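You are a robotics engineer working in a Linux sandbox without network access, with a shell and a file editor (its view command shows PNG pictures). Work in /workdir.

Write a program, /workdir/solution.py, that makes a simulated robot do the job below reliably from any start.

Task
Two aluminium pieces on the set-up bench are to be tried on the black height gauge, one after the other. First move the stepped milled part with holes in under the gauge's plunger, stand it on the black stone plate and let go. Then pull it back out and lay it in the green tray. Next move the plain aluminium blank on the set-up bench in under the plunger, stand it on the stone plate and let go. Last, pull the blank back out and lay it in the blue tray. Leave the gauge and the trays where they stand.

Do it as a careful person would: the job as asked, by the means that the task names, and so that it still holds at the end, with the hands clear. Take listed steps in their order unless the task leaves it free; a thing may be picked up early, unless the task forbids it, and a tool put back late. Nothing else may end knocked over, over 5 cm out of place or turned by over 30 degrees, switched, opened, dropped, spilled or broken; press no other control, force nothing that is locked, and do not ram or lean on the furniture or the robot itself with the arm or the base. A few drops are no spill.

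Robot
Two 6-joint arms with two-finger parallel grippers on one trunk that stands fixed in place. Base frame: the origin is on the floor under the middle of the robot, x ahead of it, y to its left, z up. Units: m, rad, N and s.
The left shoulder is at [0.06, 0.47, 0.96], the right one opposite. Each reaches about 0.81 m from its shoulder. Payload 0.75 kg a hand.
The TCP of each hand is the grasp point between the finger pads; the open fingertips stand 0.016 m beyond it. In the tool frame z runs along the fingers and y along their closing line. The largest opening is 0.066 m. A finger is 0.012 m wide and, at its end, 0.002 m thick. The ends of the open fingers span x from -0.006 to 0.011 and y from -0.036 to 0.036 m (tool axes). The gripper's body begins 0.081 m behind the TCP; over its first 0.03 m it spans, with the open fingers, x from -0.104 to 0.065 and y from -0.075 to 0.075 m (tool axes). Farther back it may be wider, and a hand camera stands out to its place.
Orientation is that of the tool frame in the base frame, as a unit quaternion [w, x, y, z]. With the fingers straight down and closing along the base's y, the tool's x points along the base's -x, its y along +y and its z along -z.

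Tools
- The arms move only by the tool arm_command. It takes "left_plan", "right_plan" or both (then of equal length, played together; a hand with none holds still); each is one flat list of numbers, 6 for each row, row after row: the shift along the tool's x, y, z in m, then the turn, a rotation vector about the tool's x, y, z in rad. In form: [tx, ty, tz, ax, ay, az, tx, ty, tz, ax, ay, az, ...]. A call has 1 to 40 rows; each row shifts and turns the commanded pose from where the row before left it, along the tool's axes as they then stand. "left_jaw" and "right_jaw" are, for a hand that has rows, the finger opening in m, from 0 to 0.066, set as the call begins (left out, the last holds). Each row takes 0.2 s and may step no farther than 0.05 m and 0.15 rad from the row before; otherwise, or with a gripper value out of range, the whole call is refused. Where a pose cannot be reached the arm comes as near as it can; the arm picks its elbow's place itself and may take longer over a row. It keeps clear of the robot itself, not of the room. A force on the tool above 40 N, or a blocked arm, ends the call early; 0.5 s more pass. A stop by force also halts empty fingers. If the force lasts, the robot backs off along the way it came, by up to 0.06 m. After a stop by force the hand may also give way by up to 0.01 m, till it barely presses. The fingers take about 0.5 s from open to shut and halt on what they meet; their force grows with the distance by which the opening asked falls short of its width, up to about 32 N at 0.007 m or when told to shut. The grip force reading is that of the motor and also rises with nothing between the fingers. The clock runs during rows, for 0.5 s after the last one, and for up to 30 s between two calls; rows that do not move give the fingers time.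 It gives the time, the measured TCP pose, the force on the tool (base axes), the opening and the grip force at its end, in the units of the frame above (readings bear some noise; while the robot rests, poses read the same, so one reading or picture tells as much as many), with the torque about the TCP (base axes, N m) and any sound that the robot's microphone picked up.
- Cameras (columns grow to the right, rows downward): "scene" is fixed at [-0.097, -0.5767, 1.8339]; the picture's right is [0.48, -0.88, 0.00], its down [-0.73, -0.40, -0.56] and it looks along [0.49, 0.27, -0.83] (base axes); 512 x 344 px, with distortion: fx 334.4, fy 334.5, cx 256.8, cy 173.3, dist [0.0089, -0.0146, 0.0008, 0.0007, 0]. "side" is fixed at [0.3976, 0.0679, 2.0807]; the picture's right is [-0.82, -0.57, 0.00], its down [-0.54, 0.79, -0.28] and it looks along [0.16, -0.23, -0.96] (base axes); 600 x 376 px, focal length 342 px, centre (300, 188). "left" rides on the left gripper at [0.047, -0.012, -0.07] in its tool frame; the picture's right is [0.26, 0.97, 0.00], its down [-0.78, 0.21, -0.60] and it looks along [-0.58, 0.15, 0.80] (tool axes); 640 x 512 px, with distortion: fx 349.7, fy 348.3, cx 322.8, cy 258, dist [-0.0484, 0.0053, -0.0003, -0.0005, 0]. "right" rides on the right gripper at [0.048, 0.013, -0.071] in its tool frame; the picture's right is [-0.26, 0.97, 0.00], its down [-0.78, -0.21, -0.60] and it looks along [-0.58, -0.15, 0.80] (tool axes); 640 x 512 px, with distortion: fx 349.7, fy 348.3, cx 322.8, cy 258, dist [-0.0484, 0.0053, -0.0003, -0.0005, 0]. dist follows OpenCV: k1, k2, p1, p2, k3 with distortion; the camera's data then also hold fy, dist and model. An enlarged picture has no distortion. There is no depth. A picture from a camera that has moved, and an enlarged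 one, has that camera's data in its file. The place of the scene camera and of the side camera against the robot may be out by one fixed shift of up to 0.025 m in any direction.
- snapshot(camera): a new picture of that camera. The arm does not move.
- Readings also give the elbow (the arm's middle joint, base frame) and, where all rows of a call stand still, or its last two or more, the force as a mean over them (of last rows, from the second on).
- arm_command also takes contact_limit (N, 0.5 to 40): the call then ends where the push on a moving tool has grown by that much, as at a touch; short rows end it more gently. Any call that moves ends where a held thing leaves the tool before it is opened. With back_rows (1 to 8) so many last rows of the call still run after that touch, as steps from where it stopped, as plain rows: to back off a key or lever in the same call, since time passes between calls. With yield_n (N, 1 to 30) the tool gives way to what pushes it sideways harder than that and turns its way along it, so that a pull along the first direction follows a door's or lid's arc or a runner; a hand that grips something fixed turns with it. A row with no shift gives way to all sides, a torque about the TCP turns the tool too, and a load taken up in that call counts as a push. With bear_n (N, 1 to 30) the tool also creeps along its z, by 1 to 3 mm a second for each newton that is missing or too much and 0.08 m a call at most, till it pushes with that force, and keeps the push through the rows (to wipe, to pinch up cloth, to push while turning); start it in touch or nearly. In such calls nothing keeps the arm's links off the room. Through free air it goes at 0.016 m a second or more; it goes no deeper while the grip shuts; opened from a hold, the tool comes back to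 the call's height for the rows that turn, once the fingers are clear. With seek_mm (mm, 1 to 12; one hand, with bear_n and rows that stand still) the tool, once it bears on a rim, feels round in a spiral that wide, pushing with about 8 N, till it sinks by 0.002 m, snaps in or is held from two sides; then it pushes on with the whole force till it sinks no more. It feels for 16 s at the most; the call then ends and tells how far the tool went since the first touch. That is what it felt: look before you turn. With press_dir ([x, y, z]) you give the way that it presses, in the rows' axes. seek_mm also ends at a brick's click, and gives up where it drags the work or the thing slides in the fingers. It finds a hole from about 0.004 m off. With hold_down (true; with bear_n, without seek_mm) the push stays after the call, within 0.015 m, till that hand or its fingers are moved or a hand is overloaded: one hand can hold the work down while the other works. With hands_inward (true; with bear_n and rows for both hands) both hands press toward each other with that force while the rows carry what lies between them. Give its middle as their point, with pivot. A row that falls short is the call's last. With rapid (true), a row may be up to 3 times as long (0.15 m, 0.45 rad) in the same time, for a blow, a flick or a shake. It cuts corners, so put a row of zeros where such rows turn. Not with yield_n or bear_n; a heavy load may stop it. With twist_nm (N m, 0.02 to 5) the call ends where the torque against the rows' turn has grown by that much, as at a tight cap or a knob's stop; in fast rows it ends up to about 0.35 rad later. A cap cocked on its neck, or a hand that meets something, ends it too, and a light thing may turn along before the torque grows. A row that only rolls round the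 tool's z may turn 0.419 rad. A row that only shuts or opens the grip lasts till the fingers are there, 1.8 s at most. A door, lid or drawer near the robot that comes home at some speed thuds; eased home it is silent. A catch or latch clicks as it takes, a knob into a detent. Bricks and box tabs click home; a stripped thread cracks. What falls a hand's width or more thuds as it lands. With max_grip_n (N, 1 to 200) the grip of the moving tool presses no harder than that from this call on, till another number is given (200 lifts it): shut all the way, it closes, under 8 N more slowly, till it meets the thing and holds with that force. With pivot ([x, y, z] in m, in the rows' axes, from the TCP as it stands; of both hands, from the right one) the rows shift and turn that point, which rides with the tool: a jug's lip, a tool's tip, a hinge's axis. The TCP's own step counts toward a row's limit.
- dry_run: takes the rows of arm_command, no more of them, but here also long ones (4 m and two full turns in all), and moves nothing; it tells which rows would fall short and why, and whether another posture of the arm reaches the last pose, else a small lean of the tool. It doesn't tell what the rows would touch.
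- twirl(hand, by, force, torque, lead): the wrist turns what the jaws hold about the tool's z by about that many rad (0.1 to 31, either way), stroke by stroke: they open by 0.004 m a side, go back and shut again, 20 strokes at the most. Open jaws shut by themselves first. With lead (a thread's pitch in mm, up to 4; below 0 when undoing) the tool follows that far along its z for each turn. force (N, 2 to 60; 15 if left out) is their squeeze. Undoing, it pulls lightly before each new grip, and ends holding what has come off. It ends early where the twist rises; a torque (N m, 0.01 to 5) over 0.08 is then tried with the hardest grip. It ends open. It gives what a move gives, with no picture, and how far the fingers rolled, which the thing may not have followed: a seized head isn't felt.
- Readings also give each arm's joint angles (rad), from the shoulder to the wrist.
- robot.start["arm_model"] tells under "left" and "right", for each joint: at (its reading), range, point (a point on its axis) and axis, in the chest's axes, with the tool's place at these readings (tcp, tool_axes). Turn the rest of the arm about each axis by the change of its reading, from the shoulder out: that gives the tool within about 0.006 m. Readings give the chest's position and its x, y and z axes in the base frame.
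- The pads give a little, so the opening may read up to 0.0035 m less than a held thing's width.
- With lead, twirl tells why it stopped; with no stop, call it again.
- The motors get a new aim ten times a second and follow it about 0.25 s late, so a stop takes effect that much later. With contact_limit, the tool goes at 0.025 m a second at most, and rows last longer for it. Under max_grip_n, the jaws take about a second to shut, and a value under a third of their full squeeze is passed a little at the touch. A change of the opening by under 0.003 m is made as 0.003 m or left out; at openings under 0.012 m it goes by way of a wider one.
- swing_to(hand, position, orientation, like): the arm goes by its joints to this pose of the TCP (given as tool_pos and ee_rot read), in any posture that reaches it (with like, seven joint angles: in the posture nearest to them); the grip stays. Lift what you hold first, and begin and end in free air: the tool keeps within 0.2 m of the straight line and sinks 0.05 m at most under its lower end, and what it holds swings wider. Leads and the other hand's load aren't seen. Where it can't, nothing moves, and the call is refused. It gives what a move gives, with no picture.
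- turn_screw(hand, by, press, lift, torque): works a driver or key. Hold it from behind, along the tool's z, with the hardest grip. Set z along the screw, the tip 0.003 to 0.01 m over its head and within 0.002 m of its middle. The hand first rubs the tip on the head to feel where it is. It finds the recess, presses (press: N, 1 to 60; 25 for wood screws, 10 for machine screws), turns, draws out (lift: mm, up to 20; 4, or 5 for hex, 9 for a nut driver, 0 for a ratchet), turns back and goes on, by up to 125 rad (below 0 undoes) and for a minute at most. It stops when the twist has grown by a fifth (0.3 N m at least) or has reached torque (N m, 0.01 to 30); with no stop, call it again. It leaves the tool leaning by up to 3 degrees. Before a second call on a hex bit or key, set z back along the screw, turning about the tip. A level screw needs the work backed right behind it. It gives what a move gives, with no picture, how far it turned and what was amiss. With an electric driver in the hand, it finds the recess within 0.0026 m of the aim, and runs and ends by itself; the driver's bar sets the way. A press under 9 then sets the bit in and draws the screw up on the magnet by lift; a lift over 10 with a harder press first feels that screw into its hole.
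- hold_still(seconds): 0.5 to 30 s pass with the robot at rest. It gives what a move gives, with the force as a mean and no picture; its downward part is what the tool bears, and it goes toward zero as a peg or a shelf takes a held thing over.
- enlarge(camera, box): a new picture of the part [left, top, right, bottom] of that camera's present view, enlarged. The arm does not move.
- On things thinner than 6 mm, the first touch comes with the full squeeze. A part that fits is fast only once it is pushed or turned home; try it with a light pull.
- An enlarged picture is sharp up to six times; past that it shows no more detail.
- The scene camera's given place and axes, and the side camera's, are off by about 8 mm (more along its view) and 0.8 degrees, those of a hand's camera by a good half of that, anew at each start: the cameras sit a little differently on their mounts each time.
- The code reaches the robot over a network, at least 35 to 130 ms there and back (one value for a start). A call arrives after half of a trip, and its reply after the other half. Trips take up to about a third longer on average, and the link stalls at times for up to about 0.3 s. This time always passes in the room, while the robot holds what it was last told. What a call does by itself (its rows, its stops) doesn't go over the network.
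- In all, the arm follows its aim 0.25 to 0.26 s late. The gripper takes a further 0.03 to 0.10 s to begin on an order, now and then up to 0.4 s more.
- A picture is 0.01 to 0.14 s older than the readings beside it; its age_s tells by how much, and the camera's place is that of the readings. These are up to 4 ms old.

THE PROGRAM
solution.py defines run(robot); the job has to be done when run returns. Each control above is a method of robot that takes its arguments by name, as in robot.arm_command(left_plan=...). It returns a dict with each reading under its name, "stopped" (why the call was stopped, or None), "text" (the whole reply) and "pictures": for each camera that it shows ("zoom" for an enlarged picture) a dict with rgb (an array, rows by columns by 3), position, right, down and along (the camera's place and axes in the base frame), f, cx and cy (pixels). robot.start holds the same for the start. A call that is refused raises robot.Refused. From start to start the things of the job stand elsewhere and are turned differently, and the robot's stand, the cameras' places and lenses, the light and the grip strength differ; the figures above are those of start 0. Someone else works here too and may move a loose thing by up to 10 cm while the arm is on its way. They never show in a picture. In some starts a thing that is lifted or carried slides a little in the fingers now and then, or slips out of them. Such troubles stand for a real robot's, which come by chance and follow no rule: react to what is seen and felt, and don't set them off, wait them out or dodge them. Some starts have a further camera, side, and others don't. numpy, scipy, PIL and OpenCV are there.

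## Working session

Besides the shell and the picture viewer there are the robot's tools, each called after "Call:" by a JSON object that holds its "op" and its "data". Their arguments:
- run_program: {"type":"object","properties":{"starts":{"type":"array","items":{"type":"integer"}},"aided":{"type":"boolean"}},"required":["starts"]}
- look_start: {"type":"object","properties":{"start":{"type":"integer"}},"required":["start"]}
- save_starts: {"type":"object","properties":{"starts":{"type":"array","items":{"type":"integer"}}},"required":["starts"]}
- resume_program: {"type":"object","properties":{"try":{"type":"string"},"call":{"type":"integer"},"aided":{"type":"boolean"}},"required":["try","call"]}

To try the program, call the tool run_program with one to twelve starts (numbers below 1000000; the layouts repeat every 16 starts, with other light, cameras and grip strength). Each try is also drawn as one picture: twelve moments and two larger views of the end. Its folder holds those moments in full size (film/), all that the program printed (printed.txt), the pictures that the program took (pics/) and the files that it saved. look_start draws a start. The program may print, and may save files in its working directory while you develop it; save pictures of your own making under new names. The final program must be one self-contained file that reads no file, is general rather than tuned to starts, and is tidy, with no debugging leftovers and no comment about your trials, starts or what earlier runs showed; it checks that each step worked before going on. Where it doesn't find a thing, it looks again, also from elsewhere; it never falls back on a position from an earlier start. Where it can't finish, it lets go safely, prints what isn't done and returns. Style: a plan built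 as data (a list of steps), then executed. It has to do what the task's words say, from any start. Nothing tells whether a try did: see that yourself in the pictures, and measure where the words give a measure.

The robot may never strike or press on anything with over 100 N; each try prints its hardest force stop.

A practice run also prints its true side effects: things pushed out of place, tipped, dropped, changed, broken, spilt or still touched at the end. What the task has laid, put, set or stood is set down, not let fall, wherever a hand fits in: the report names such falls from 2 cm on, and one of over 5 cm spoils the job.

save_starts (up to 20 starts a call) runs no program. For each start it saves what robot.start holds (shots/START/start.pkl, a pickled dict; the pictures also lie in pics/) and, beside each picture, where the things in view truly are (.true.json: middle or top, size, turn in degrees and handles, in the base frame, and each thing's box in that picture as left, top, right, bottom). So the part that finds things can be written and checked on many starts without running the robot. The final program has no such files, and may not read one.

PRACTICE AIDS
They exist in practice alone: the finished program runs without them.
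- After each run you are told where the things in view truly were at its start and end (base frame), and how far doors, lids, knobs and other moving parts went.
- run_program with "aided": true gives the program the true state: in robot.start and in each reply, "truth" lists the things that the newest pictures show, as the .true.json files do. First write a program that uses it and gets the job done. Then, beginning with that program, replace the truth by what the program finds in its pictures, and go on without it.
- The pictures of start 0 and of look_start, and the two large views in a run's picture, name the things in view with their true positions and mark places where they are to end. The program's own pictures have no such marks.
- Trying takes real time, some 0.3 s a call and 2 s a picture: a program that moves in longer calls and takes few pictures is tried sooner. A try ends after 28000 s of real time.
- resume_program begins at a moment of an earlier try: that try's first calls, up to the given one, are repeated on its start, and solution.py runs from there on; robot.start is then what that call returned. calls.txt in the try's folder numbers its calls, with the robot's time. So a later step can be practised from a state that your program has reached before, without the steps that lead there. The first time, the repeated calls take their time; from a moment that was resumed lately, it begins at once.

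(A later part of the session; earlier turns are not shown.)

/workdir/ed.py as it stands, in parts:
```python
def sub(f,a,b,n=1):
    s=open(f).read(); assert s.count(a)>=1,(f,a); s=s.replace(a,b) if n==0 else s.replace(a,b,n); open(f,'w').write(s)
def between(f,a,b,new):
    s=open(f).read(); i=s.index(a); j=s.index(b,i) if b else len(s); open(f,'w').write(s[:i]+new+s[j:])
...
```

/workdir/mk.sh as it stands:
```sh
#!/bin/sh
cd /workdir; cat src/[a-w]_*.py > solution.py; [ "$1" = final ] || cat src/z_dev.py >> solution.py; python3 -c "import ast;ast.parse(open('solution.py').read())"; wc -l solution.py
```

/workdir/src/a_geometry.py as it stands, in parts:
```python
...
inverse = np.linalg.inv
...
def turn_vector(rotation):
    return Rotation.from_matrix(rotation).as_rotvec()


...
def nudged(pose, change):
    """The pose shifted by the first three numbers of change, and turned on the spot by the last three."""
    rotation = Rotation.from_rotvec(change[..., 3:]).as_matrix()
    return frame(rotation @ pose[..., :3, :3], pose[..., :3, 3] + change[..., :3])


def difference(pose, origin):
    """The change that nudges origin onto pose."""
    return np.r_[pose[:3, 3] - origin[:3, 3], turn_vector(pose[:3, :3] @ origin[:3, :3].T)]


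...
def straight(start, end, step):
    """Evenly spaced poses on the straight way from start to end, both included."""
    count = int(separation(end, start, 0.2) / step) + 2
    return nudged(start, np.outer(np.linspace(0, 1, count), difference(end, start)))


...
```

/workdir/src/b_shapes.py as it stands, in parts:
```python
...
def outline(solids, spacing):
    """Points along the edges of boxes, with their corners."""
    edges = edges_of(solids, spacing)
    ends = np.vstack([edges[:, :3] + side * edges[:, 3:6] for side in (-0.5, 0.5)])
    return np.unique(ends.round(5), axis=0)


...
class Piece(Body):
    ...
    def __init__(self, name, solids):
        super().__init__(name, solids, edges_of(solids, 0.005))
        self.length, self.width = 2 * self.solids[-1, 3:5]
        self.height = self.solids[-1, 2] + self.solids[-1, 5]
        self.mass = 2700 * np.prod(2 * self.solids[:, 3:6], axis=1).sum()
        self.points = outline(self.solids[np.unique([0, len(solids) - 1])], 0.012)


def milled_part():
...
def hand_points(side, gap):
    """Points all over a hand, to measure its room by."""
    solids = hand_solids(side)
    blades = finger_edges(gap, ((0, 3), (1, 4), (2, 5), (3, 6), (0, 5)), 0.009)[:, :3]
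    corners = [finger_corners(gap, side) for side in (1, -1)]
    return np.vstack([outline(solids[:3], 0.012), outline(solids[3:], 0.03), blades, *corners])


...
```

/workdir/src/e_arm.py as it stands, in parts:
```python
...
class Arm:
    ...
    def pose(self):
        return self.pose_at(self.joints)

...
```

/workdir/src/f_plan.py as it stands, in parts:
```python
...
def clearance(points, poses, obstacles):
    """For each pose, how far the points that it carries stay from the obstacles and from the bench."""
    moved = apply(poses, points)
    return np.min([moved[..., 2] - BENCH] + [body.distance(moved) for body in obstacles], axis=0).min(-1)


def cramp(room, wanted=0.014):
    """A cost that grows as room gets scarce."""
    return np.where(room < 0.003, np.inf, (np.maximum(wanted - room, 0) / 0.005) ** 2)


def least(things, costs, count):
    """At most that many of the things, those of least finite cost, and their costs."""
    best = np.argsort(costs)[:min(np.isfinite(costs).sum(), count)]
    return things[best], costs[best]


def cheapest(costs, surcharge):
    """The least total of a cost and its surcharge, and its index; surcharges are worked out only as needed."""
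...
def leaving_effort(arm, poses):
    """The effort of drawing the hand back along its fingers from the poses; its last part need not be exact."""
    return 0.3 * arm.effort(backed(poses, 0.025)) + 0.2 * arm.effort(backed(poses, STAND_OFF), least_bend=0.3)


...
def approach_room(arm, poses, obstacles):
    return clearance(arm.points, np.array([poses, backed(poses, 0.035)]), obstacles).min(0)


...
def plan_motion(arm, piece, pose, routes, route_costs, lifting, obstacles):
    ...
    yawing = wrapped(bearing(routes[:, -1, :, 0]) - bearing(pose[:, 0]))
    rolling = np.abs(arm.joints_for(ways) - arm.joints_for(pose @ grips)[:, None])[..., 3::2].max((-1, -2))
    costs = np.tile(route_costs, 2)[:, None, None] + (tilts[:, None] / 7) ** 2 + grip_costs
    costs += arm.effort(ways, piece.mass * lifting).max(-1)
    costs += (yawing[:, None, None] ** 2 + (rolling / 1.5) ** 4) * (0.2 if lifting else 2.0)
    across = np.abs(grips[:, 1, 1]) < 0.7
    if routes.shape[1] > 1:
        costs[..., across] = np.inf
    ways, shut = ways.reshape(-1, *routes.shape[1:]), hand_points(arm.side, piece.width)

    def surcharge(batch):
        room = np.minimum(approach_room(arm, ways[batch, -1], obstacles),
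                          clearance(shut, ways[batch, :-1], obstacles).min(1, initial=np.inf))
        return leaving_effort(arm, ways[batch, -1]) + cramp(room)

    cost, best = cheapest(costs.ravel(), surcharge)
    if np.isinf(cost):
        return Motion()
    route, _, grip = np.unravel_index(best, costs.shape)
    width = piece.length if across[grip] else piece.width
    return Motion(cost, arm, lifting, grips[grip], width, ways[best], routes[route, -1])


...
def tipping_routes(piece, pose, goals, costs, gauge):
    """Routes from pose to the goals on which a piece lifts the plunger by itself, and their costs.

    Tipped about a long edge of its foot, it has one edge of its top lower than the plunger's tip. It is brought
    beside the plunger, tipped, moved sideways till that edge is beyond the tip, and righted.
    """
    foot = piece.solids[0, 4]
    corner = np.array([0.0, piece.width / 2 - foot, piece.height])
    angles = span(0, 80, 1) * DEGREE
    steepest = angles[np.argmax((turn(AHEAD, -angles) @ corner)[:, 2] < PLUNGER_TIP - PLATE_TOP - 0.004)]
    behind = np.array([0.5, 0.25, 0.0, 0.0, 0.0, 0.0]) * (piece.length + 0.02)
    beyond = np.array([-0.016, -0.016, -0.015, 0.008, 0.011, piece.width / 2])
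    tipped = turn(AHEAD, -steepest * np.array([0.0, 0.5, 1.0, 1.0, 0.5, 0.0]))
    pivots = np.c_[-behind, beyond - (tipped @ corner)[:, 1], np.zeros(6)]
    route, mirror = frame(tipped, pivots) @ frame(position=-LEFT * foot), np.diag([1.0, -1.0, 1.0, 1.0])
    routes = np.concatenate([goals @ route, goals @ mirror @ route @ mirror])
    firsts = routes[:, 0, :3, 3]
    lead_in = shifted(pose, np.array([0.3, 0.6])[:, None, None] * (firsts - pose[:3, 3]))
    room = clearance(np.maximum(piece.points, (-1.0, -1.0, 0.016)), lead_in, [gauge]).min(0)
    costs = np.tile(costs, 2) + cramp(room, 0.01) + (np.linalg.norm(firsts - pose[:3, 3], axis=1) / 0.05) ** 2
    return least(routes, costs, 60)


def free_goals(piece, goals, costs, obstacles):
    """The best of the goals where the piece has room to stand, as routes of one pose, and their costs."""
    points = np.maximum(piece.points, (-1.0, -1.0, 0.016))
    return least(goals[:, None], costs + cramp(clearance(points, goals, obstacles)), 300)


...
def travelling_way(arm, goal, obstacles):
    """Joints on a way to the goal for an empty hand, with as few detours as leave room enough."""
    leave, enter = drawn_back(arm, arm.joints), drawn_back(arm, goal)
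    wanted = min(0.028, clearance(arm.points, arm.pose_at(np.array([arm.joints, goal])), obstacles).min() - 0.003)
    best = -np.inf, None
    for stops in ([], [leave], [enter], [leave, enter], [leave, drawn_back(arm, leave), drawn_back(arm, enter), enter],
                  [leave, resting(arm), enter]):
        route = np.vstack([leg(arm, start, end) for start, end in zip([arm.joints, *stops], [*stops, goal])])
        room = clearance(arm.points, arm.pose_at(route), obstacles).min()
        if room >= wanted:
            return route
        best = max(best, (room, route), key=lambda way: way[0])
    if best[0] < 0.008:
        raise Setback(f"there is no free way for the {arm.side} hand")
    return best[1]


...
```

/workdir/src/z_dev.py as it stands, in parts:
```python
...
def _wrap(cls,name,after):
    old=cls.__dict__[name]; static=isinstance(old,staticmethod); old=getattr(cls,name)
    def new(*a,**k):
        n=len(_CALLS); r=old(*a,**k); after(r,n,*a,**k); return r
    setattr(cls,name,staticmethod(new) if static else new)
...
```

```bash
cd /workdir && cat src/g_*.py
```

```text
# --------------------------------------------------------------------------
# The job
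# --------------------------------------------------------------------------

PLATE_YAWS = span(-67.5, 105, 7.5) * DEGREE
TIPPING_COST = 15.0  # tipping a piece in under the plunger is for where the left hand cannot lift that
STRIP = np.column_stack(combinations(0.64, span(-0.8, 0.6, 0.2), BENCH))  # tiles of the bench within reach


class Job:
    """The steps of the job. Each says whether a look has shown it to be done."""

    def __init__(self, robot):
        self.gauge = Gauge()
        self.things = {thing.name: thing for thing in (
            Tray("blue tray", 2), self.gauge, Tray("green tray", 1), milled_part(), blank())}
        self.map = Map(list(self.things.values()))
        self.cameras = [FixedCamera(robot, name, self.map) for name in ("scene", "side")
                        if name in robot.start["pictures"]]
        self.arms = self.right, self.left = [Arm(robot, side, self.map) for side in ("right", "left")]
        self.acquainted = set()

    # Steps

    def get_ready(self):
        """Swing each arm ahead by its waist alone, which takes it out of any doorway, and bring it to rest."""
        for arm in self.arms:
            for joints in (arm.joints * (0, 1, 1, 1, 1, 1), resting(arm)):
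                arm.follow(joints[None], 0.04, learn=False)
            arm.anchor()
        return True

    def survey(self):
        pictures = {}
        for thing in self.things.values():
            if thing.pose is None:
                self.find(thing, pictures)
        return True

    def stand_on_plate(self, piece, tray):
        """Stand the piece before the plunger, turned so that it can be slid in and pulled out again."""
        self.get_bearings(self.right)
        goals = self.plunger_goals(piece, tray)
        starts = self.gauge.pose @ upright((-0.05, -0.042, PLATE_TOP), PLATE_YAWS)
        costs = np.minimum([self.helped_entry(piece, start, goals).cost for start in starts], 60.0)
        if costs.min() > TIPPING_COST:
            costs = np.minimum(costs, [self.tipped_entry(piece, start, goals).cost for start in starts])
        self.carry(piece, lambda: self.plate_goals(piece, self.right, costs))
        return self.stands_on(piece, self.gauge)

    def slide_under(self, piece, tray):
        """Slide the piece in while the left hand holds the plunger up; where that cannot be done, tip it in."""
        def plan(entry):
            return entry(piece, piece.pose, self.plunger_goals(piece, tray))

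        if self.is_under_plunger(piece):
            return True
        helped, tipped = plan(self.helped_entry).cost, plan(self.tipped_entry).cost
        if not self.stands_on(piece, self.gauge) or np.isinf(min(helped, tipped)):
            self.stand_on_plate(piece, tray)
            raise Setback(f"the {piece.name} had to be stood before the plunger again")
        if helped < tipped:
            self.lift_plunger()
        arm = self.move(piece, lambda: plan(self.helped_entry if helped < tipped else self.tipped_entry)).arm
        self.let_go()
        self.look_at(arm or self.right, piece)
        return self.is_under_plunger(piece)

    def pull_out(self, piece, tray):
        def plan(arm):
            goals = self.plate_goals(piece, arm)
            return plan_motion(arm, piece, piece.pose, *goals, False, self.obstacles(arm, piece))

        if not self.is_clear_of_plunger(piece):
            arm = self.puller(tray)
            self.move(piece, lambda: plan(arm) if plan(arm).arm else best_of(map(plan, self.arms)))
            self.look_at(arm, piece)
        return self.is_clear_of_plunger(piece)

    def lay(self, piece, tray):
        if not self.stands_on(piece, tray) and self.pull_out(piece, tray):
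            self.look_at(self.puller(tray), tray)
            self.carry(piece, lambda: self.tray_goals(piece, tray))
        return self.stands_on(piece, tray)

    def stand_clear(self):
        for arm in self.arms:
            self.rest(arm)
        return True

    # Where the pieces are, and where they may go

    @staticmethod
    def stands_on(piece, stand):
        if isinstance(stand, Tray):
            return stand.margin(apply(piece.pose, piece.points)).min() > 0.0
        return stand.margin(piece.place) > 0.004

    def is_under_plunger(self, piece):
        x, y, _ = np.abs(piece.local(self.gauge.place))
        return x < piece.length / 2 - 0.005 and y < piece.width / 2 - 0.005

    def is_clear_of_plunger(self, piece):
        return piece.distance(self.gauge.place + UP * PLUNGER_TIP) > 0.008

    def nearest_arm(self, body):
        return min(self.arms, key=lambda arm: arm.distance(body.place))

    def puller(self, tray):
        """The arm that takes a piece from the gauge to the tray."""
        return self.nearest_arm(tray if self.left.distance(self.gauge.place) < 0.8 else self.gauge)

    def plunger_goals(self, piece, tray):
        """Poses of the piece under the plunger, best if central and if it is easy to pull out again."""
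        yaw, short = combinations(span(-60, 85, 5) * DEGREE, span(0.0, piece.length / 2 - 0.012, 0.006))
        goals = self.gauge.pose @ upright(UP * PLATE_TOP - short[:, None] * level(yaw), yaw)
        pulls = [holds(self.puller(tray), piece, goal, False, [self.gauge])[1].min(initial=np.inf) for goal in goals]
        return least(goals[:, None], pulls + (short / 0.01) ** 2, len(goals))

    def plate_goals(self, piece, arm, yaw_costs=np.zeros(len(PLATE_YAWS))):
        """Poses on the plate that are clear of the plunger, toward the arm's side."""
        x, y, turns = combinations(span(-0.06, -0.02, 0.008), span(-0.05, 0.06, 0.008), range(len(PLATE_YAWS)))
        goals = self.gauge.pose @ upright(np.c_[x, y, np.full(len(x), PLATE_TOP)], PLATE_YAWS[turns])
        places = goals[:, :3, 3]
        beyond = arm.distance(places) - min(arm.distance(self.gauge.place) - 0.06, 0.71)
        costs = (np.maximum(0.028 - self.gauge.margin(places), 0) / 0.009) ** 2 + (beyond / 0.02) ** 2
        return free_goals(piece, goals, costs + yaw_costs[turns], self.map.placed(but=piece))

    def tray_goals(self, piece, tray):
        x, y, yaws = combinations(span(-0.075, 0.075, 0.025), span(-0.066, 0.066, 0.022), span(0, 165, 15) * DEGREE)
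        goals = tray.pose @ upright(np.c_[x, y, np.full(len(x), TRAY_FLOOR)], yaws)
        return free_goals(piece, goals, (x ** 2 + y ** 2) / 0.05 ** 2, self.map.placed(but=piece))

    def handy_goals(self, piece):
        """Poses close to where the piece is that point at a shoulder, at an easy distance from it."""
        arm = self.nearest_arm(piece)
        heading = bearing(piece.place - arm.chain.shoulder)
        out, swing = combinations(span(-0.03, 0.09, 0.03), span(-60, 60, 15) * DEGREE)
        places = piece.place + np.outer(out, level(heading))
        costs = (swing / (25 * DEGREE)) ** 2 + ((arm.distance(places) - 0.63) / 0.04) ** 2
        costs[self.map.floor(places) != self.map.floor(piece.place)] = np.inf
        return free_goals(piece, upright(places, heading + swing), costs, self.map.placed(but=piece))

    def helped_entry(self, piece, pose, goals):
        """The right hand's best Motion in under the plunger, with the left hand holding that up."""
        hold = self.left.pose if self.left.held else plunger_hold(self.left, self.gauge, [self.gauge])
        if hold is None:
            return Motion()
        return plan_motion(self.right, piece, pose, *goals, False, [self.gauge, hand_body("left", KNOB_WIDTH, hold)])

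    def tipped_entry(self, piece, pose, goals):
        """The best Motion in under the plunger for one hand alone."""
        routes, costs = tipping_routes(piece, pose, *goals, self.gauge)
        arm = self.nearest_arm(self.gauge)
        return plan_motion(arm, piece, pose, routes, costs + TIPPING_COST, False, self.obstacles(arm, piece))

    def best_motion(self, piece, pose, goals, lifting=True):
        return best_of(plan_motion(arm, piece, pose, *goals, lifting, self.obstacles(arm, piece)) for arm in self.arms)

    # Looking

    def views(self, near, pictures):
        """Views of each tile of the bench, nearest first: from the fixed cameras, and then from the hands."""
        tiles = sorted(STRIP, key=lambda tile: np.linalg.norm(tile - near))
        for camera in self.cameras:
            for tile in tiles:
                key = camera, tile[1]
                if key not in pictures:
                    pictures[key] = camera.enlarged(tile, 0.2)
                if pictures[key]:
                    yield camera.view(pictures[key]), tile
        for tile in tiles:
            arm = min(self.arms, key=lambda arm: arm.distance(tile))
            joints = viewpoint(arm, tile, 0.3, self.obstacles(arm))
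            if joints is not None:
                self.travel(arm, joints)
                yield arm.view(), tile

    def find(self, body, pictures=None):
        """Search the whole bench for a body, beginning where it was last seen, or else by the other things."""
        self.stand_clear()
        known = [body.place] if body.pose is not None else [thing.place for thing in self.map.placed()][:1]
        best, score = None, SEEN
        for view, tile in self.views((known or [STRIP.mean(0)])[0], {} if pictures is None else pictures):
            fit = self.map.search(view, body, tile, 0.16 if view.eye in self.arms else 0.14)
            if fit and fit.quality[body] - fit.strain > score:
                best, score = fit, fit.quality[body] - fit.strain
            if score > SURE or (best and view.eye in self.arms):
                break
        if best is None:
            raise Setback(f"the {body.name} is not to be found")
        self.map.adopt(best, body)
        if isinstance(body, Piece):
            self.map.loosen(body, (0.015, 0.015, 0.1))

    def hand_view(self, arm):
        view = arm.view()
        view.screens = {hand: hand.pose for hand in self.obstacles(arm) if hand not in self.map.bodies}
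        return view

    def glance(self, arm):
        """Where a hand has brought a piece near the gauge, let the gauge show where that hand is."""
        if self.gauge.margin(arm.pose[:3, 3]) > -0.04:
            fit = self.map.fit(self.hand_view(arm), {self.gauge: self.gauge.pose})
            if fit.overall - fit.strain > SURE:
                self.map.learn(fit)

    def look_at(self, arm, body, distance=0.14):
        """Have the arm's camera see a body: close up, then from farther off, then where a search finds it."""
        self.get_bearings(arm)
        if isinstance(body, Piece):
            self.map.loosen(body, (0.004, 0.004, 0.03), keep=1.0)
        for attempt in range(6):
            if attempt in (2, 4):
                self.map.misses[body].append(body.place)
                self.find(body)
            point = body.place + UP * (PLUNGER_TIP if body is self.gauge else 0.02)
            joints = viewpoint(arm, point, distance + 0.07 * (attempt % 2), self.obstacles(arm))
            if joints is None:
                raise Setback(f"the {body.name} is out of the {arm.side} hand's sight")
            self.travel(arm, joints)
            if self.map.sight(self.hand_view(arm), body, 0.12):
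                return
        raise Setback(f"the {body.name} is not where it seemed to be")

    def get_bearings(self, arm):
        """Before an arm first goes near anything, it looks at the gauge to learn how far its readings are off."""
        if arm not in self.acquainted:
            self.acquainted.add(arm)
            self.look_at(arm, self.gauge, 0.25)
            self.look_at(arm, self.gauge, 0.16)

    # Moving

    def obstacles(self, arm, but=None):
        """What an arm has to keep clear of. The other hand is at rest unless it holds something."""
        hands = [hand_body(other.side, other.gap, other.pose) for other in self.arms if other is not arm and other.held]
        return list(self.map.placed(but)) + hands

    def rest(self, arm):
        if not arm.held and np.abs(arm.joints - resting(arm)).max() > 0.2:
            arm.follow(travelling_way(arm, resting(arm), self.obstacles(arm)), 0.04, learn=False)

    def travel(self, arm, joints):
        self.rest(self.left if arm is self.right else self.right)
        arm.follow(travelling_way(arm, joints, self.obstacles(arm)), 0.04, learn=False)

    def come_near(self, arm, pose, body):
        """Bring the hand just short of a pose at the body, and say whether the body shows there, unmoved."""
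        before = body.pose
        self.travel(arm, arm.joints_for(backed(pose, STAND_OFF)))
        arm.reach(backed(pose, 0.048), 0.004)
        if not self.map.sight(self.hand_view(arm), body, 0.05):
            self.look_at(arm, body)
            return False
        return separation(body.pose, before) < 0.008

    @staticmethod
    def close_on(arm, pose, body, width, force):
        arm.reach(backed(pose, 0.035), 0.002)
        arm.reach(pose)
        arm.held = Held(body, inverse(body.pose) @ arm.pose, width)
        arm.jaw(0.0, force)
        if abs(arm.gap - width) > 0.0065:
            raise Setback(f"the {arm.side} hand has not got the {body.name}")

    def move(self, piece, plan):
        """Look at the piece, grip it, carry out the Motion that plan() gives then, let go, and return that Motion."""
        self.look_at(plan().arm or self.nearest_arm(piece), piece)
        for _ in range(4):
            motion = plan()
            if motion.arm is None:
                return motion
            if self.come_near(motion.arm, piece.pose @ motion.hold, piece):
                self.close_on(motion.arm, piece.pose @ motion.hold, piece, motion.width, 200.0)
                (self.lift_over if motion.lifting else self.slide)(motion.arm, motion.way)
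                self.set_down(motion.arm)
                return motion
        raise Setback(f"the {piece.name} does not keep its place")

    def slide(self, arm, way):
        """Slide the held piece along the way, with a glance at the gauge when half way."""
        if len(way) == 1:
            way = [nudged(arm.pose, difference(way[0], arm.pose) / 2), way[0]]
        for i, pose in enumerate(way, 1):
            arm.line(pose, 0.008)
            if i == len(way) // 2:
                self.glance(arm)
                arm.settle(pose, 0.003)
        arm.settle(way[-1], 0.002)

    def lift_over(self, arm, way):
        route = carrying_way(arm, way[-1], self.obstacles(arm, arm.held.body))
        if route is None:
            raise Setback(f"there is no free way for the {arm.held.body.name}")
        arm.reach(arm.pose_at(route[0]), 0.003)
        for part in np.array_split(route[1:], len(route) // 7 + 1):
            arm.follow(part, 0.016)
        self.glance(arm)
        arm.reach(shifted(way[-1], UP * 0.006), 0.0025)

    def carry(self, piece, goals):
        """Carry the piece to one of goals(); where that is hard or cannot be done, first to a handier pose."""
        def plan():
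            nonlocal direct
            wanted = goals()
            direct = self.best_motion(piece, piece.pose, wanted)
            if direct.cost < wanted[1].min(initial=np.inf) + 6:
                return direct
            handy = self.handy_goals(piece)
            detour = best_of(self.best_motion(piece, piece.pose, handy, lifting) for lifting in (True, False))
            onward = self.best_motion(piece, detour.goal, wanted) if detour.arm else Motion()
            return direct if direct.cost < detour.cost + onward.cost + 3 * detours else detour

        direct = None
        for detours in range(5):
            motion = self.move(piece, plan)
            if motion.arm is None:
                self.nudge(piece)
                continue
            self.look_at(motion.arm, piece)
            if motion is direct:
                return
        raise Setback(f"the {piece.name} cannot be turned so that a hand can carry it")

    def note_place(self, arm, doubt):
        """Put the held piece on the map, upright on what is under the hand, and say how high above that it is."""
        piece = arm.held.body
        pose = arm.pose @ inverse(arm.held.hold)
        piece.pose = upright(np.r_[pose[:2, 3], self.map.floor(pose[:3, 3])], bearing(pose[:, 0]))
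        self.map.loosen(piece, doubt * np.array([1.0, 1.0, 14.0]), keep=1.0)
        return pose[2, 3] - piece.place[2]

    def set_down(self, arm):
        """Lower the held piece onto what is under it, let go, and draw the hand back."""
        arm.line(shifted(arm.pose, -UP * (self.note_place(arm, 0.006) + 0.004)), 0.006, learn=False)
        self.release(arm)

    def put_by(self, arm):
        """Bring the held piece, upright, over the nearest spot that has room for it, and set it down."""
        piece, steps = arm.held.body, span(-0.06, 0.06, 0.01)
        height = self.note_place(arm, 0.0)
        places = piece.place + np.column_stack(combinations(steps, steps, 0.0))
        costs = np.linalg.norm(places - piece.place, axis=1) / 0.003
        floors = self.map.floor(places[:, None] + level(span(0, 315, 45) * DEGREE) * 0.012)
        costs[(floors != piece.place[2]).any(1)] = np.inf
        goals = free_goals(piece, upright(places, piece.yaw), costs, self.map.placed(but=piece))[0]
        if len(goals):
            arm.line(shifted(goals[0, 0] @ arm.held.hold, UP * np.clip(height, 0.0, 0.06)), 0.008)
        self.set_down(arm)

    @staticmethod
    def release(arm):
        arm.jaw(OPEN)
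        arm.held = None
        arm.line(backed(arm.pose, 0.03), 0.01)
        arm.line(backed(arm.pose, STAND_OFF - 0.03))

    def nudge(self, piece):
        """Push one end of a piece that lies across the arm's reach, with shut fingers, to turn it."""
        arm = self.nearest_arm(piece)
        push = plan_push(arm, piece, self.obstacles(arm, piece))
        if push is None:
            raise Setback(f"the {piece.name} is out of reach")
        if self.come_near(arm, piece.pose @ push[0], piece):
            arm.jaw(0.0, 10.0)
            for pose in piece.pose @ push:
                arm.reach(pose, 0.003)
            arm.line(shifted(backed(arm.pose, 0.05), UP * 0.02))
            arm.jaw(OPEN)
            self.map.loosen(piece, (0.01, 0.01, 0.3), keep=1.0)

    def lift_plunger(self):
        arm, gauge = self.left, self.gauge
        self.look_at(arm, gauge, 0.16)
        for _ in range(3):
            hold = plunger_hold(arm, gauge, self.obstacles(arm))
            if hold is None:
                raise Setback("the plunger is out of the left hand's reach")
            grip = inverse(gauge.pose) @ hold
            if self.come_near(arm, hold, gauge):
                self.close_on(arm, gauge.pose @ grip, gauge, KNOB_WIDTH, 14.0)
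                arm.line(shifted(arm.pose, UP * PLUNGER_RISE), 0.006)
                arm.settle(shifted(gauge.pose @ arm.held.hold, UP * PLUNGER_RISE), 0.003)
                return
        raise Setback("the gauge does not show clearly")

    def lower_plunger(self):
        """Ease the plunger down, onto a piece if one is under it, and let go."""
        arm = self.left
        tops = [PLATE_TOP + body.height for body in self.map.placed()
                if isinstance(body, Piece) and self.is_under_plunger(body)]
        rise = max(tops + [PLUNGER_TIP]) - PLUNGER_TIP
        arm.line(shifted(self.gauge.pose @ arm.held.hold, UP * rise), 0.005, learn=False)
        self.release(arm)

    def let_go(self):
        """Set down whatever the hands still hold."""
        for arm in self.arms:
            if arm.held and arm.held.body is self.gauge:
                self.lower_plunger()
            elif arm.held and abs(arm.gap - arm.held.width) < 0.0065:
                self.put_by(arm)
            elif arm.held:
                self.note_place(arm, 0.02)
                self.release(arm)
        return True


Step = namedtuple("Step", "words action things")

PLAN = [
    Step("bring the arms to rest", Job.get_ready, ()),
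    Step("find the gauge, the trays and the pieces", Job.survey, ()),
    Step("stand the milled part on the stone plate", Job.stand_on_plate, ("milled part", "green tray")),
    Step("move the milled part in under the plunger and let go", Job.slide_under, ("milled part", "green tray")),
    Step("pull the milled part back out", Job.pull_out, ("milled part", "green tray")),
    Step("lay the milled part in the green tray", Job.lay, ("milled part", "green tray")),
    Step("stand the blank on the stone plate", Job.stand_on_plate, ("blank", "blue tray")),
    Step("move the blank in under the plunger and let go", Job.slide_under, ("blank", "blue tray")),
    Step("pull the blank back out", Job.pull_out, ("blank", "blue tray")),
    Step("lay the blank in the blue tray", Job.lay, ("blank", "blue tray")),
    Step("take the hands clear", Job.stand_clear, ()),
]
TRIES = 5


def attempt(action, *arguments):
    """Run an action, and say whether it worked."""
    try:
        return action(*arguments)
    except Setback as setback:
        print("Setback:", setback)
        return False


def run(robot):
    job = Job(robot)
    for number, step in enumerate(PLAN):
        things = [job.things[name] for name in step.things]
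        if any(attempt(job.let_go) and attempt(step.action, job, *things) for _ in range(TRIES)):
            print("Done:", step.words)
        else:
            any(attempt(job.let_go) for _ in range(TRIES))
            attempt(job.stand_clear)
            print("Not done:", "; ".join(left.words for left in PLAN[number:-1]))
            return
```

```bash
cd /workdir && cat src/z_dev.py p2.py ed.py replay.py show.py
```

```text
import pickle as _pk, traceback as _tb
_EV=[]; _CALLS=[]; _TRUTH={}
def _ev(*a): _EV.append(f'[{len(_CALLS)}] '+' '.join(map(str,a)))
def _f(v,k=1e3): return ','.join(f'{x*k:.0f}' for x in np.ravel(v))
def _tr(r):
    for t in reversed(r.get('truth') or []): _TRUTH[t['name']]=t
class _Rec:
    def __init__(s,r): s.r=r; s.start=r.start; s.Refused=r.Refused; _tr(r.start)
    def __getattr__(s,n):
        def call(**k):
            r=getattr(s.r,n)(**k); _CALLS.append((n,k,r)); _tr(r)
            if r.get('stopped') or any('reach' in x for x in r): _ev('STOP',str(r.get('stopped'))[:110],{x:r[x] for x in r if 'reach' in x},[r[s+'_joint angles'][3] for s in('right','left') if s+'_plan' in k or k.get('hand')==s])
            if 'sound' in r: _ev('SOUND',r['sound'])
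            return r
        return call
def _wrap(cls,name,after):
    old=cls.__dict__[name]; static=isinstance(old,staticmethod); old=getattr(cls,name)
    def new(*a,**k):
        n=len(_CALLS); r=old(*a,**k); after(r,n,*a,**k); return r
    setattr(cls,name,staticmethod(new) if static else new)
def _rel(body,M):
    t=_TRUTH.get({'blank':'aluminium blank'}.get(body.name,body.name)); g=_TRUTH.get('gauge plate')
    if not(t and g and 'centre' in t and M.bodies[1].pose is not None): return ''
    return f"true {_f(np.array(t['centre'][:2])-g['top'][:2])};{wrapped(t['yaw']+90,180):.0f} z{t['foot_top_z'][0]:.3f} tilt{t.get('tilt')}"
def _est(b,M): return f"est {_f((b.place-M.bodies[1].place)[:2])};{np.degrees(wrapped(b.yaw,np.pi)):.0f}" if M.bodies[1].pose is not None else ''
_sight=Map.sight; _FITS=[]
_wrap(Map,'learn',lambda r,n,M,fit:_FITS.append(fit))
def _s(M,view,body,radius):
    a=view.eye; rel=inverse(body.pose)@a.pose; _FITS.clear(); ok=_sight(M,view,body,radius)
    _ev('  see',a.side[0],body.name[:6],f'q{_FITS[-1].quality[body]:.2f}' if ok else 'FAIL','jump',_f((inverse(body.pose)@a.pose)[:3,3]-rel[:3,3]),_est(body,M) if isinstance(body,Piece) else '',_rel(body,M),'plunger %s'%_TRUTH['gauge plunger']['now'] if _TRUTH.get('gauge plunger',{}).get('now') else ''); return ok
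Map.sight=_s
_wrap(Job,'find',lambda r,n,J,b,p=None:_ev('found',b.name,f'q{_FITS[-1].quality[b]:.2f}',_FITS[-1].view.eye.__dict__.get('name','hand'),_est(b,J.map),_rel(b,J.map)))
_wrap(Arm,'settle',lambda r,n,a,pose,tolerance=0:_ev('    settle',a.side[0],len(_CALLS)-n,'err',_f(difference(a.pose,pose)[:3]),'bend %.2f pitch %.2f'%(a.joints[2],a.joints[4]),'F',_f(_CALLS[-1][2].get(a.side+'_wrist_force',[]),1)))
_wrap(Arm,'jaw',lambda r,n,a,o,f=0:_ev('   jaw',a.side[0],_f(a.gap),_CALLS[-1][2][a.side+'_gripper_force']))
def _desc(m,J):
    dip=lambda P: np.degrees(np.arcsin(-P[2,2])); g=m.goal[:3,3]; ref=min([J.gauge,J.things['green tray'],J.things['blue tray']],key=lambda b:np.linalg.norm(b.place-g))
    return f"{'W' if len(m.way)>1 else 'C' if m.lifting else 'S'}{m.arm.side[0]} c{m.cost:.0f} d{dip(m.hold):.0f}/{dip(m.way[-1]):.0f} h{np.degrees(wrapped(bearing(m.hold[:,2]),np.pi)):.0f} b{np.hypot(*(m.hold@PAD)[:2,3])*1e3:.0f} {ref.name[:2]}({_f((g-ref.place)[:2])};{np.degrees(wrapped(bearing(m.goal[:,0]),np.pi)):.0f})"
_mv=Job.move
def _m(J,piece,plan):
    last=[None]
    def p():
        m=plan(); d=_desc(m,J) if m.arm else 'none'
        _ev('PLAN',piece.name[:6],d); return m
    return _mv(J,piece,p)
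Job.move=_m
_gl=Job.glance
def _g(J,a):
    p=a.pose; _FITS.clear(); _gl(J,a); _ev('  glance',f'q{_FITS[-1].overall:.2f} jump '+_f((a.pose-p)[:3,3]) if _FITS else 'none',_rel(a.held.body,J.map),'est',_f((a.pose@inverse(a.held.hold))[:3,3]-J.gauge.place))
Job.glance=_g
_wrap(Job,'take',_tk)
_wrap(Job,'nudge',lambda r,n,J,p:_ev('NUDGED'))
_print=print
def print(*a):
    _ev(*a)
    if a[0]!='Done:': _print(*a)
_run=run
def run(robot):
    try: _run(_Rec(robot))
    except Exception: _ev(_tb.format_exc()); _print(_tb.format_exc()[-600:])
    finally:
        if type(robot).__name__!='Replay':
            open('ev.txt','w').write('\n'.join(_EV)+'\n'); _pk.dump((robot.start,_CALLS),open('calls.pkl','wb'))
exec(open('p1.py').read())
# kinematic mock: checks planning only
rng=np.random.default_rng(0); OUT=[]
def follow(self,route,pace,learn=True):
    route=np.vstack([self.joints,route]); P=self.pose_at(np.linspace(route[:-1],route[1:],8)).reshape(-1,4,4)
    if all(b.pose is not None for b in J.map.bodies):
        ob=[b for b in J.obstacles(self) if not isinstance(b,Piece)]
        pts=apply(P,hand_points(self.side,self.gap))
        for c,who in [(b.distance(pts).min(),b.name[:2]) for b in ob]+[(pts[...,2].min()-BENCH,'be')]:
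            if c<J.low and not(self.held and self.held.body is J.gauge): J.low,J.who=c,who+('H' if self.held else '')
    if self.held and self.held.body is not J.gauge: J.bends+=list(route[:,2]); J.pitch=min(J.pitch,route[:,4].min())
    if not((route[1:]>Arm.LOW-.1)&(route[1:]<Arm.HIGH+.1)).all(): OUT.append(f'LIMIT{route[-1].round(2)}')
    self.joints=route[-1]
def jaw(self,o,f=200): self.gap=o or (self.held.width if self.held else 0)
Arm.follow=follow; Arm.jaw=jaw; Arm.anchor=lambda s:None; Arm.view=lambda s:type('V',(),{})()
Map.sight=lambda s,v,b,r:True; Job.glance=lambda s,a:None
def find(self,b,p=None): b.pose=T[b.name.split()[0]]; self.map.loosen(b,ANYWHERE)
Job.find=find
_mv=Job.move
def mv(self,piece,plan):
    m=_mv(self,piece,plan)
    dip=lambda P: np.degrees(np.arcsin(-P[2,2]))
    if m.arm:
        g=m.goal[:3,3]; ref=min([self.gauge,self.things['green tray'],self.things['blue tray']],key=lambda b:np.linalg.norm(b.place-g)); pad=(m.hold@PAD)[:3,3]
        OUT.append(f"{'W' if len(m.way)>1 else 'C' if m.lifting else 'S'}{m.arm.side[0]} c{m.cost:.0f} d{dip(m.hold):.0f}/{dip(m.way[-1]):.0f} h{np.degrees(wrapped(bearing(m.hold[:,2]),np.pi)):.0f} b{np.hypot(*pad[:2])*1e3:.0f} ({(g-ref.place)[0]*1e3:.0f},{(g-ref.place)[1]*1e3:.0f};{np.degrees(wrapped(bearing(m.goal[:,0]),np.pi)):.0f})"+self.txt)
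    else: OUT.append('-')
    return m
Job.move=mv
_sd=Job.set_down
def sd(self,arm):
    p=arm.held.body; _sd(self,arm); p.pose=slid(p.pose,rng.normal(size=3)*[.002,.002,.04]); b=self.bends; self.txt=f' m{self.low*1e3:.0f}{self.who} e{b[0]:.2f}/{min(b):.2f}/{b[-1]:.2f} p{self.pitch:.2f}'.replace('0.','.'); self.low=1; self.bends=[]; self.pitch=9
Job.set_down=sd
_lp=Job.lift_plunger
def lp(self):
    _lp(self); OUT.append("P"); self.low=1
Job.lift_plunger=lp
_n=Job.nudge
def nudge(self,p):
    arm=self.right; push=plan_push(arm,p,self.obstacles(arm,p)); _n(self,p); OUT.append('NUDGE')
    a=push[0][:3,3]; d=push[1][:3,3]-a; p.pose=p.pose@upright(d*.25,np.sign(np.cross(a,d)[2])*.5)
Job.nudge=nudge
_i=Job.__init__
def init(self,r):
    global J; _i(self,r); J=self; self.low=1; self.bends=[]; self.pitch=9
Job.__init__=init
_p=print
def print(*a):
    if a[0]!='Done:': OUT.append(' '.join(map(str,a))[:70])
    elif 'green' in a[1]: OUT.append('\n      ')
if __name__=='__main__':
  for s in map(int,sys.argv[1:]):
    st,T=load(s); OUT.clear(); t=time.time(); run(R(st)); _p(s,f'[{time.time()-t:.0f}s]',' | '.join(OUT),flush=True)
def sub(f,a,b,n=1):
    s=open(f).read(); assert s.count(a)>=1,(f,a); s=s.replace(a,b) if n==0 else s.replace(a,b,n); open(f,'w').write(s)
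def between(f,a,b,new):
    s=open(f).read(); i=s.index(a); j=s.index(b,i) if b else len(s); open(f,'w').write(s[:i]+new+s[j:])
A,B,C,M,E_,F,G,Z=['src/'+n+'.py' for n in 'a_geometry b_shapes c_vision d_map e_arm f_plan g_job z_dev'.split()]
# replay.py RUN call...   -> overlays of the sights made at these call numbers ; also dumps cases to RUN/cases.pkl
import sys,glob,pickle,copy
RUN=glob.glob(f'runs/{sys.argv[1]}*')[0]; WANT=[int(a) for a in sys.argv[2:]]
exec(open('dev.py').read()); 
exec(compile(open(RUN+'/solution.py').read(),'sol','exec'))
class Replay:
    class Refused(Exception): pass
    def __init__(s): s.start,s.calls=pickle.load(open(RUN+'/calls.pkl','rb')); s.i=0
    def __getattr__(s,n):
        def call(**k):
            if s.i>=len(s.calls) or (WANT and s.i>=max(WANT)): raise SystemExit
            m,kk,r=s.calls[s.i]; s.i+=1
            if m!=n: _print('diverged at',s.i,m,n); raise SystemExit
            return r
        return call
IMS=[]; _s2=Map.sight
def s3(M,view,body,radius):
    ok=_s2(M,view,body,radius)
    if len(_CALLS) in WANT:
        cam=_FITS[-1].camera if ok else view.pose
        IMS.append(overlay(view,cam,_FITS[-1].placed if ok else M.placed(),f'{len(_CALLS)} {body.name} '+(f'{_FITS[-1].quality[body]:.2f}' if ok else 'FAIL'),k=2,flip=True))
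    return ok
Map.sight=s3
_ji=Job.__init__
def ji(s,r):
    global J; _ji(s,r); J=s
Job.__init__=ji
R=Replay()
try: run(R)
except SystemExit: pass
if IMS: sheet(IMS,min(3,len(IMS)) if len(IMS)!=4 else 2,600 if len(IMS) in(3,5,6) else 800)
import cv2,sys,glob,numpy as np
# show.py run cols width idx...
run=glob.glob(f'runs/{sys.argv[1]}*')[0]; cols=int(sys.argv[2]); w=int(sys.argv[3])
ims=[]
for a in sys.argv[4:]:
    for f in sorted(glob.glob(f'{run}/pics/{int(a):03d}_*.png') if a.isdigit() else glob.glob(f'{run}/{a}')):
        im=cv2.imread(f)
        if f.endswith(('_left.png','_right.png')): im=im[::-1,::-1]
        h=int(w*.8); k=min(w/im.shape[1],h/im.shape[0]); im=cv2.resize(im,None,fx=k,fy=k,interpolation=cv2.INTER_AREA if k<1 else cv2.INTER_CUBIC)
        o=np.zeros((h,w,3),np.uint8); o[:im.shape[0],:im.shape[1]]=im[:h,:w]
        cv2.putText(o,f.split('/')[-1][:-4],(4,16),0,.55,(0,255,255),1); ims.append(o)
while len(ims)%cols: ims.append(ims[0]*0)
cv2.imwrite('v/a.png',np.vstack([np.hstack(ims[i:i+cols]) for i in range(0,len(ims),cols)]))
```

```bash
cd /workdir && cat p1.py dev.py | head -80 && python3 - <<'E'
from ed import *
sub(Z,"_wrap(Job,'take',_tk)\n","")
sub(A,'''    return np.r_[pose[:3, 3] - origin[:3, 3], turn_vector(pose[:3, :3] @ origin[:3, :3].T)]
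''','''    rotation = pose[..., :3, :3] @ np.swapaxes(origin[..., :3, :3], -1, -2)
    return np.concatenate([pose[..., :3, 3] - origin[..., :3, 3], turn_vector(rotation)], axis=-1)


def partway(start, end, share):
    return nudged(start, share * difference(end, start))
''')
sub(A,'''    return nudged(start, np.outer(np.linspace(0, 1, count), difference(end, start)))''','''    return partway(start, end, np.linspace(0, 1, count)[:, None])''')
sub(G,"way = [nudged(arm.pose, difference(way[0], arm.pose) / 2), way[0]]","way = [partway(arm.pose, way[0], 0.5), way[0]]")
sub(B,'''        self.points = outline(self.solids[np.unique([0, len(solids) - 1])], 0.012)
''','''        self.points = outline(self.solids[np.unique([0, len(solids) - 1])], 0.012)
        self.raised = np.maximum(self.points, (-1.0, -1.0, 0.016))  # the same, clear of what the piece stands on
''')
sub(F,"clearance(np.maximum(piece.points, (-1.0, -1.0, 0.016)), lead_in, [gauge])","clearance(piece.raised, lead_in, [gauge])")
sub(F,'''    points = np.maximum(piece.points, (-1.0, -1.0, 0.016))
    return least(goals[:, None], costs + cramp(clearance(points, goals, obstacles)), 300)''','''    return least(goals[:, None], costs + cramp(clearance(piece.raised, goals, obstacles)), 300)''')
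between(F,"    ways, shut = ways.reshape","    cost, best = cheapest(costs.ravel()",'''    ways, shut = ways.reshape(-1, *routes.shape[1:]), hand_points(arm.side, piece.width)
    skirt = piece.raised[piece.raised[:, 2] == piece.raised[:, 2].min()]

    def surcharge(batch):
        way, grip = ways[batch], grips[batch % len(grips)]
        rooms = [approach_room(arm, way[:, -1], obstacles), clearance(shut, way, obstacles).min(1)]
        for share in () if lifting else (0.0, 0.35, 0.7):
            passing = partway(pose @ grip, way[:, 0], share)
            rooms.append(clearance(shut, passing, obstacles))
            rooms.append(clearance(skirt, passing @ inverse(grip), obstacles) + 0.014 * (1 - share))
        return leaving_effort(arm, way[:, -1]) + cramp(np.min(rooms, axis=0))

''')
sub(F,"    if best[0] < 0.008:","    if best[0] < min(0.008, wanted - 0.002):")
E
./mk.sh; (python3 p2.py 0 5 7 8 > o1.txt 2>&1 &  python3 p2.py 9 10 11 12 > o2.txt 2>&1; wait); cat o1.txt o2.txt
```

```text
exec(open('dev.py').read())
class R:
    def __init__(s,st): s.start=st
def load(s):
    st=pickle.load(open(f'shots/{s}/start.pkl','rb')); T={}
    for f in sorted(glob.glob(f'shots/{s}/pics/*.true.json')): T=truth_poses(json.load(open(f))['things'],T)
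    return st,T
import pickle,glob,time,json,sys
for f in sorted(glob.glob('src/[a-w]_*.py')): exec(compile(open(f).read(),f,'exec'))
np.set_printoptions(precision=1,suppress=True,linewidth=200)
D=np.radians
turn_z=lambda a: turn(UP,a)
def truth_poses(tr,T=None):
    T={} if T is None else T
    for t in tr or []:
        n=t['name']
        if n in('milled part','aluminium blank'): T[n.split()[-1] if n[0]=='a' else 'milled']=frame(turn_z(D(t['yaw']+90)),t['centre'][:2]+[t['foot_top_z'][0]])
        elif n=='gauge plate': T['gauge']=frame(turn_z(D(t['yaw']+90)),t['top'][:2]+[.85])
        elif 'tray' in n and 'top' in t and n.split()[0] in('blue','green'): T[n.split()[0]]=frame(turn_z(D(t['yaw'])),t['top'][:2]+[.85])
    return T
def bodies(T):
    B=dict(milled=milled_part(),blank=blank(),gauge=Gauge(),blue=Tray('blue',2),green=Tray('green',1))
    for k in B: B[k].pose=T.get(k)
    return B
def overlay(view,camera,items,text='',k=1,flip=False,gamma=.7):
    im=(255*(np.clip(view.image[:,:,::-1],0,255)/255)**gamma).astype(np.uint8); im[view.free<.5]=im[view.free<.5]//2+np.uint8([0,0,50])
    im=cv2.resize(im,None,fx=k,fy=k,interpolation=cv2.INTER_CUBIC)
    for b in items:
        _,pts,px,n,l,d=shown_edges(view,camera,items,b)
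        if len(px)==0: continue
        m,c=view.nearest_edges(px,n,2)
        for u,mm,cc in zip(px,m,c): cv2.circle(im,tuple(int(v*16) for v in (u+.5)*k-.5),20,(0,255,0) if abs(mm)<1.6 and cc>.2 else (0,0,255),-1,cv2.LINE_AA,4)
    if flip: im=im[::-1,::-1].copy()
    cv2.putText(im,text,(4,18),0,.6,(0,255,255),2); return im
def sheet(ims,cols,w=480,name='v/a.png'):
    h=int(w*max(i.shape[0]/i.shape[1] for i in ims)); out=[]
    for im in ims:
        k=w/im.shape[1]; im=cv2.resize(im,(w,min(h,int(im.shape[0]*k))),interpolation=cv2.INTER_AREA); o=np.zeros((h,w,3),np.uint8); o[:im.shape[0]]=im; out.append(o)
    while len(out)%cols: out.append(out[0]*0)
    cv2.imwrite(name,np.vstack([np.hstack(out[i:i+cols]) for i in range(0,len(out),cols)]))
def entries(run):
    L=pickle.load(open(glob.glob(f'runs/{run}*')[0]+'/log.pkl','rb')); T=truth_poses(L[0][1]['truth'])
    for l in L:
        if l[0] in('hand','zoom'): T=truth_poses(l[-1],dict(T)); yield l,T
RUNS=sorted(r.split('/')[1] for r in glob.glob('runs/009*')+glob.glob('runs/01[01]*'))
1631 solution.py
0 [36s] Cr c21 d45/45 h-7 b0 (-44,-34;52) m15gaH e.77/.74/1.39 p.46 | Wr c20 d44/44 h0 b22 (-7,-10;55) m8gaH e1.43/.63/1.21 p.58 | Sr c0 d33/33 h0 b6 (-44,-34;52) m13gaH e1.25/1.25/1.51 p.53 | Cr c15 d25/25 h-90 b5 (-48,-47;-57) m2beH e.92/.33/.36 p.40 | 
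       | Cr c18 d35/35 h0 b0 (-44,-34;-15) m17gaH e.81/.79/1.30 p.81 | Wr c17 d38/38 h0 b22 (-6,1;-5) m10gaH e1.31/.79/1.19 p.64 | Sr c0 d31/31 h0 b5 (-44,-34;-15) m15gaH e1.21/1.21/1.36 p.69 | Cr c0 d40/40 h0 b0 (0,0;-30) m16gaH e1.24/1.19/1.30 p.69
5 [15s] Cr c2 d45/45 h0 b0 (-44,-34;82) m15gaH e1.17/.98/1.01 p.88 | P | Sr c2 d38/38 h0 b16 (0,0;80) m13gaH e1.17/.82/.82 p.82 | Sl c2 d28/28 h-90 b5 (-44,38;82) m16gaH e.71/.71/1.09 p.77 | Cl c1 d45/45 h-90 b0 (0,0;-88) m15grH e.85/.81/1.45 p.45 | 
       | Cr c1 d45/45 h0 b0 (-52,-34;15) m16bl e1.31/1.17/1.20 p.63 | P | Sr c1 d26/26 h0 b0 (0,0;15) m15gaH e1.44/1.09/1.09 p.55 | Sr c1 d26/26 h0 b6 (-52,-34;15) m16gaH e1.16/1.16/1.44 p.48 | Cr c0 d45/45 h0 b0 (0,0;0) m17blH e1.18/1.15/1.48 p.44
7 [16s] Cr c36 d35/30 h-90 b5 (-60,-50;-30) m14bl e1.15/.59/.62 p.21 | Wl c24 d41/41 h0 b22 (-6,1;-5) m6gaH e1.28/.43/1.06 p.31 | Sl c0 d33/33 h0 b11 (-44,46;0) m14gaH e1.10/1.10/1.39 p.59 | Cl c0 d45/45 h0 b0 (0,0;30) m15gr e1.19/1.17/1.24 p.68 | 
       | Cr c36 d35/30 h15 b0 (-60,-50;22) m7bl e.48/.45/.60 p.38 | P | Sr c11 d16/16 h0 b33 (-10,-6;30) m18gaH e.95/.33/.33 p.40 | Sr c11 d16/16 h0 b33 (-60,-50;22) m21ga e.31/.31/.89 p.43 | Cr c6 d25/30 h7 b6 (-44,-0;0) m12beH e.66/.63/1.15 p.38
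8 [13s] Cr c11 d30/30 h-7 b0 (-52,-42;67) m12bl e.76/.67/.70 p.45 | P | Sr c6 d16/16 h0 b22 (-3,-5;65) m3blH e.86/.35/.35 p.53 | Sr c7 d18/18 h0 b22 (-52,-42;67) m7blH e.27/.27/.92 p.55 | Cl c1 d40/40 h-90 b0 (0,0;-61) m14gr e.88/.86/1.40 p.54 | 
       | Cr c9 d30/25 h0 b0 (-60,-50;22) m12be e1.60/.82/.84 p.46 | P | Sr c5 d16/16 h0 b16 (-5,-3;25) m18gaH e1.04/.40/.40 p.42 | Sr c4 d16/16 h0 b16 (-52,-42;22) m17ga e.47/.47/.96 p.33 | Cr c3 d25/30 h0 b0 (22,0;0) m8blH e.70/.68/.84 p.50
9 [13s] Cr c12 d30/30 h-7 b0 (-60,-50;67) m12bl e.70/.69/.76 p.44 | P | Sr c7 d16/16 h0 b22 (-5,-11;65) m3blH e.96/.35/.36 p.54 | Sr c7 d18/18 h0 b22 (-52,-42;67) m7blH e.27/.27/.88 p.55 | Cl c1 d40/40 h-90 b0 (0,0;-69) m15grH e.84/.81/1.60 p.50 | 
       | Cr c10 d30/25 h0 b0 (-60,-50;22) m12be e1.33/.78/.81 p.45 | P | Sr c6 d16/16 h0 b22 (-5,-3;25) m18gaH e1.01/.42/.42 p.42 | Sr c5 d16/16 h0 b22 (-52,-42;22) m19gaH e.43/.43/.97 p.44 | Cr c4 d25/30 h0 b5 (-44,-0;0) m12beH e.72/.70/1.19 p.48
10 [14s] Cr c3 d40/40 h0 b0 (-44,-34;67) m15gaH e.84/.82/.93 p.67 | P | Sr c2 d31/31 h0 b16 (0,0;70) m13gaH e1.15/.69/.69 p.56 | Sl c2 d26/26 h-90 b0 (-44,38;75) m15ga e.70/.70/1.08 p.50 | Cl c1 d40/40 h-90 b0 (0,0;-75) m14gr e.88/.85/1.28 p.63 | 
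       | Cr c1 d45/45 h0 b0 (-52,-34;15) m17gaH e1.43/.87/.90 p.70 | P | Sr c1 d26/26 h0 b0 (0,0;15) m15gaH e1.21/.76/.77 p.49 | Sr c1 d28/28 h0 b5 (-52,-34;15) m13ga e.81/.81/1.19 p.48 | Cr c0 d45/45 h0 b0 (0,0;0) m17blH e.88/.85/1.21 p.51
11 [15s] Cr c2 d45/45 h0 b0 (-44,-34;75) m15gaH e1.09/1.00/1.03 p.78 | P | Sr c2 d36/36 h0 b16 (0,0;75) m13gaH e1.18/.86/.86 p.73 | Sl c2 d26/26 h-90 b0 (-44,38;67) m16gaH e.73/.73/1.23 p.45 | Cl c1 d45/45 h-90 b0 (0,0;-75) m15grH e.95/.92/1.36 p.65 | 
       | Cr c1 d40/40 h0 b0 (-44,-34;-90) m17gaH e.84/.82/.88 p1.03 | P | Sr c1 d33/33 h0 b6 (0,0;75) m13gaH e.89/.83/.84 p.77 | Sr c1 d31/31 h0 b5 (-44,-34;-90) m12gaH e.88/.88/.99 p.74 | Cr c0 d35/35 h0 b0 (0,0;-90) m12bl e.87/.84/.90 p1.05
12 [17s] Cr c3 d30/30 h0 b0 (-44,-34;67) m14be e1.03/.90/.91 p.47 | P | Sr c3 d21/21 h0 b11 (-2,-6;70) m10blH e1.03/.65/.66 p.55 | Sr c1 d21/21 h0 b11 (-44,-34;75) m10blH e.64/.64/.99 p.60 | Cl c1 d40/40 h-90 b0 (0,0;-64) m15grH e1.10/1.07/1.50 p.61 | 
       | Cr c2 d35/35 h0 b0 (-52,-42;68) m17gaH e1.01/.89/.92 p.52 | P | Sr c1 d24/24 h0 b6 (0,0;65) m12gaH e1.09/.60/.60 p.45 | Sr c1 d21/21 h0 b6 (-52,-34;75) m12blH e.56/.56/1.00 p.54 | Cr c1 d30/30 h0 b0 (0,-0;60) m8blH e.86/.85/1.27 p.59
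```

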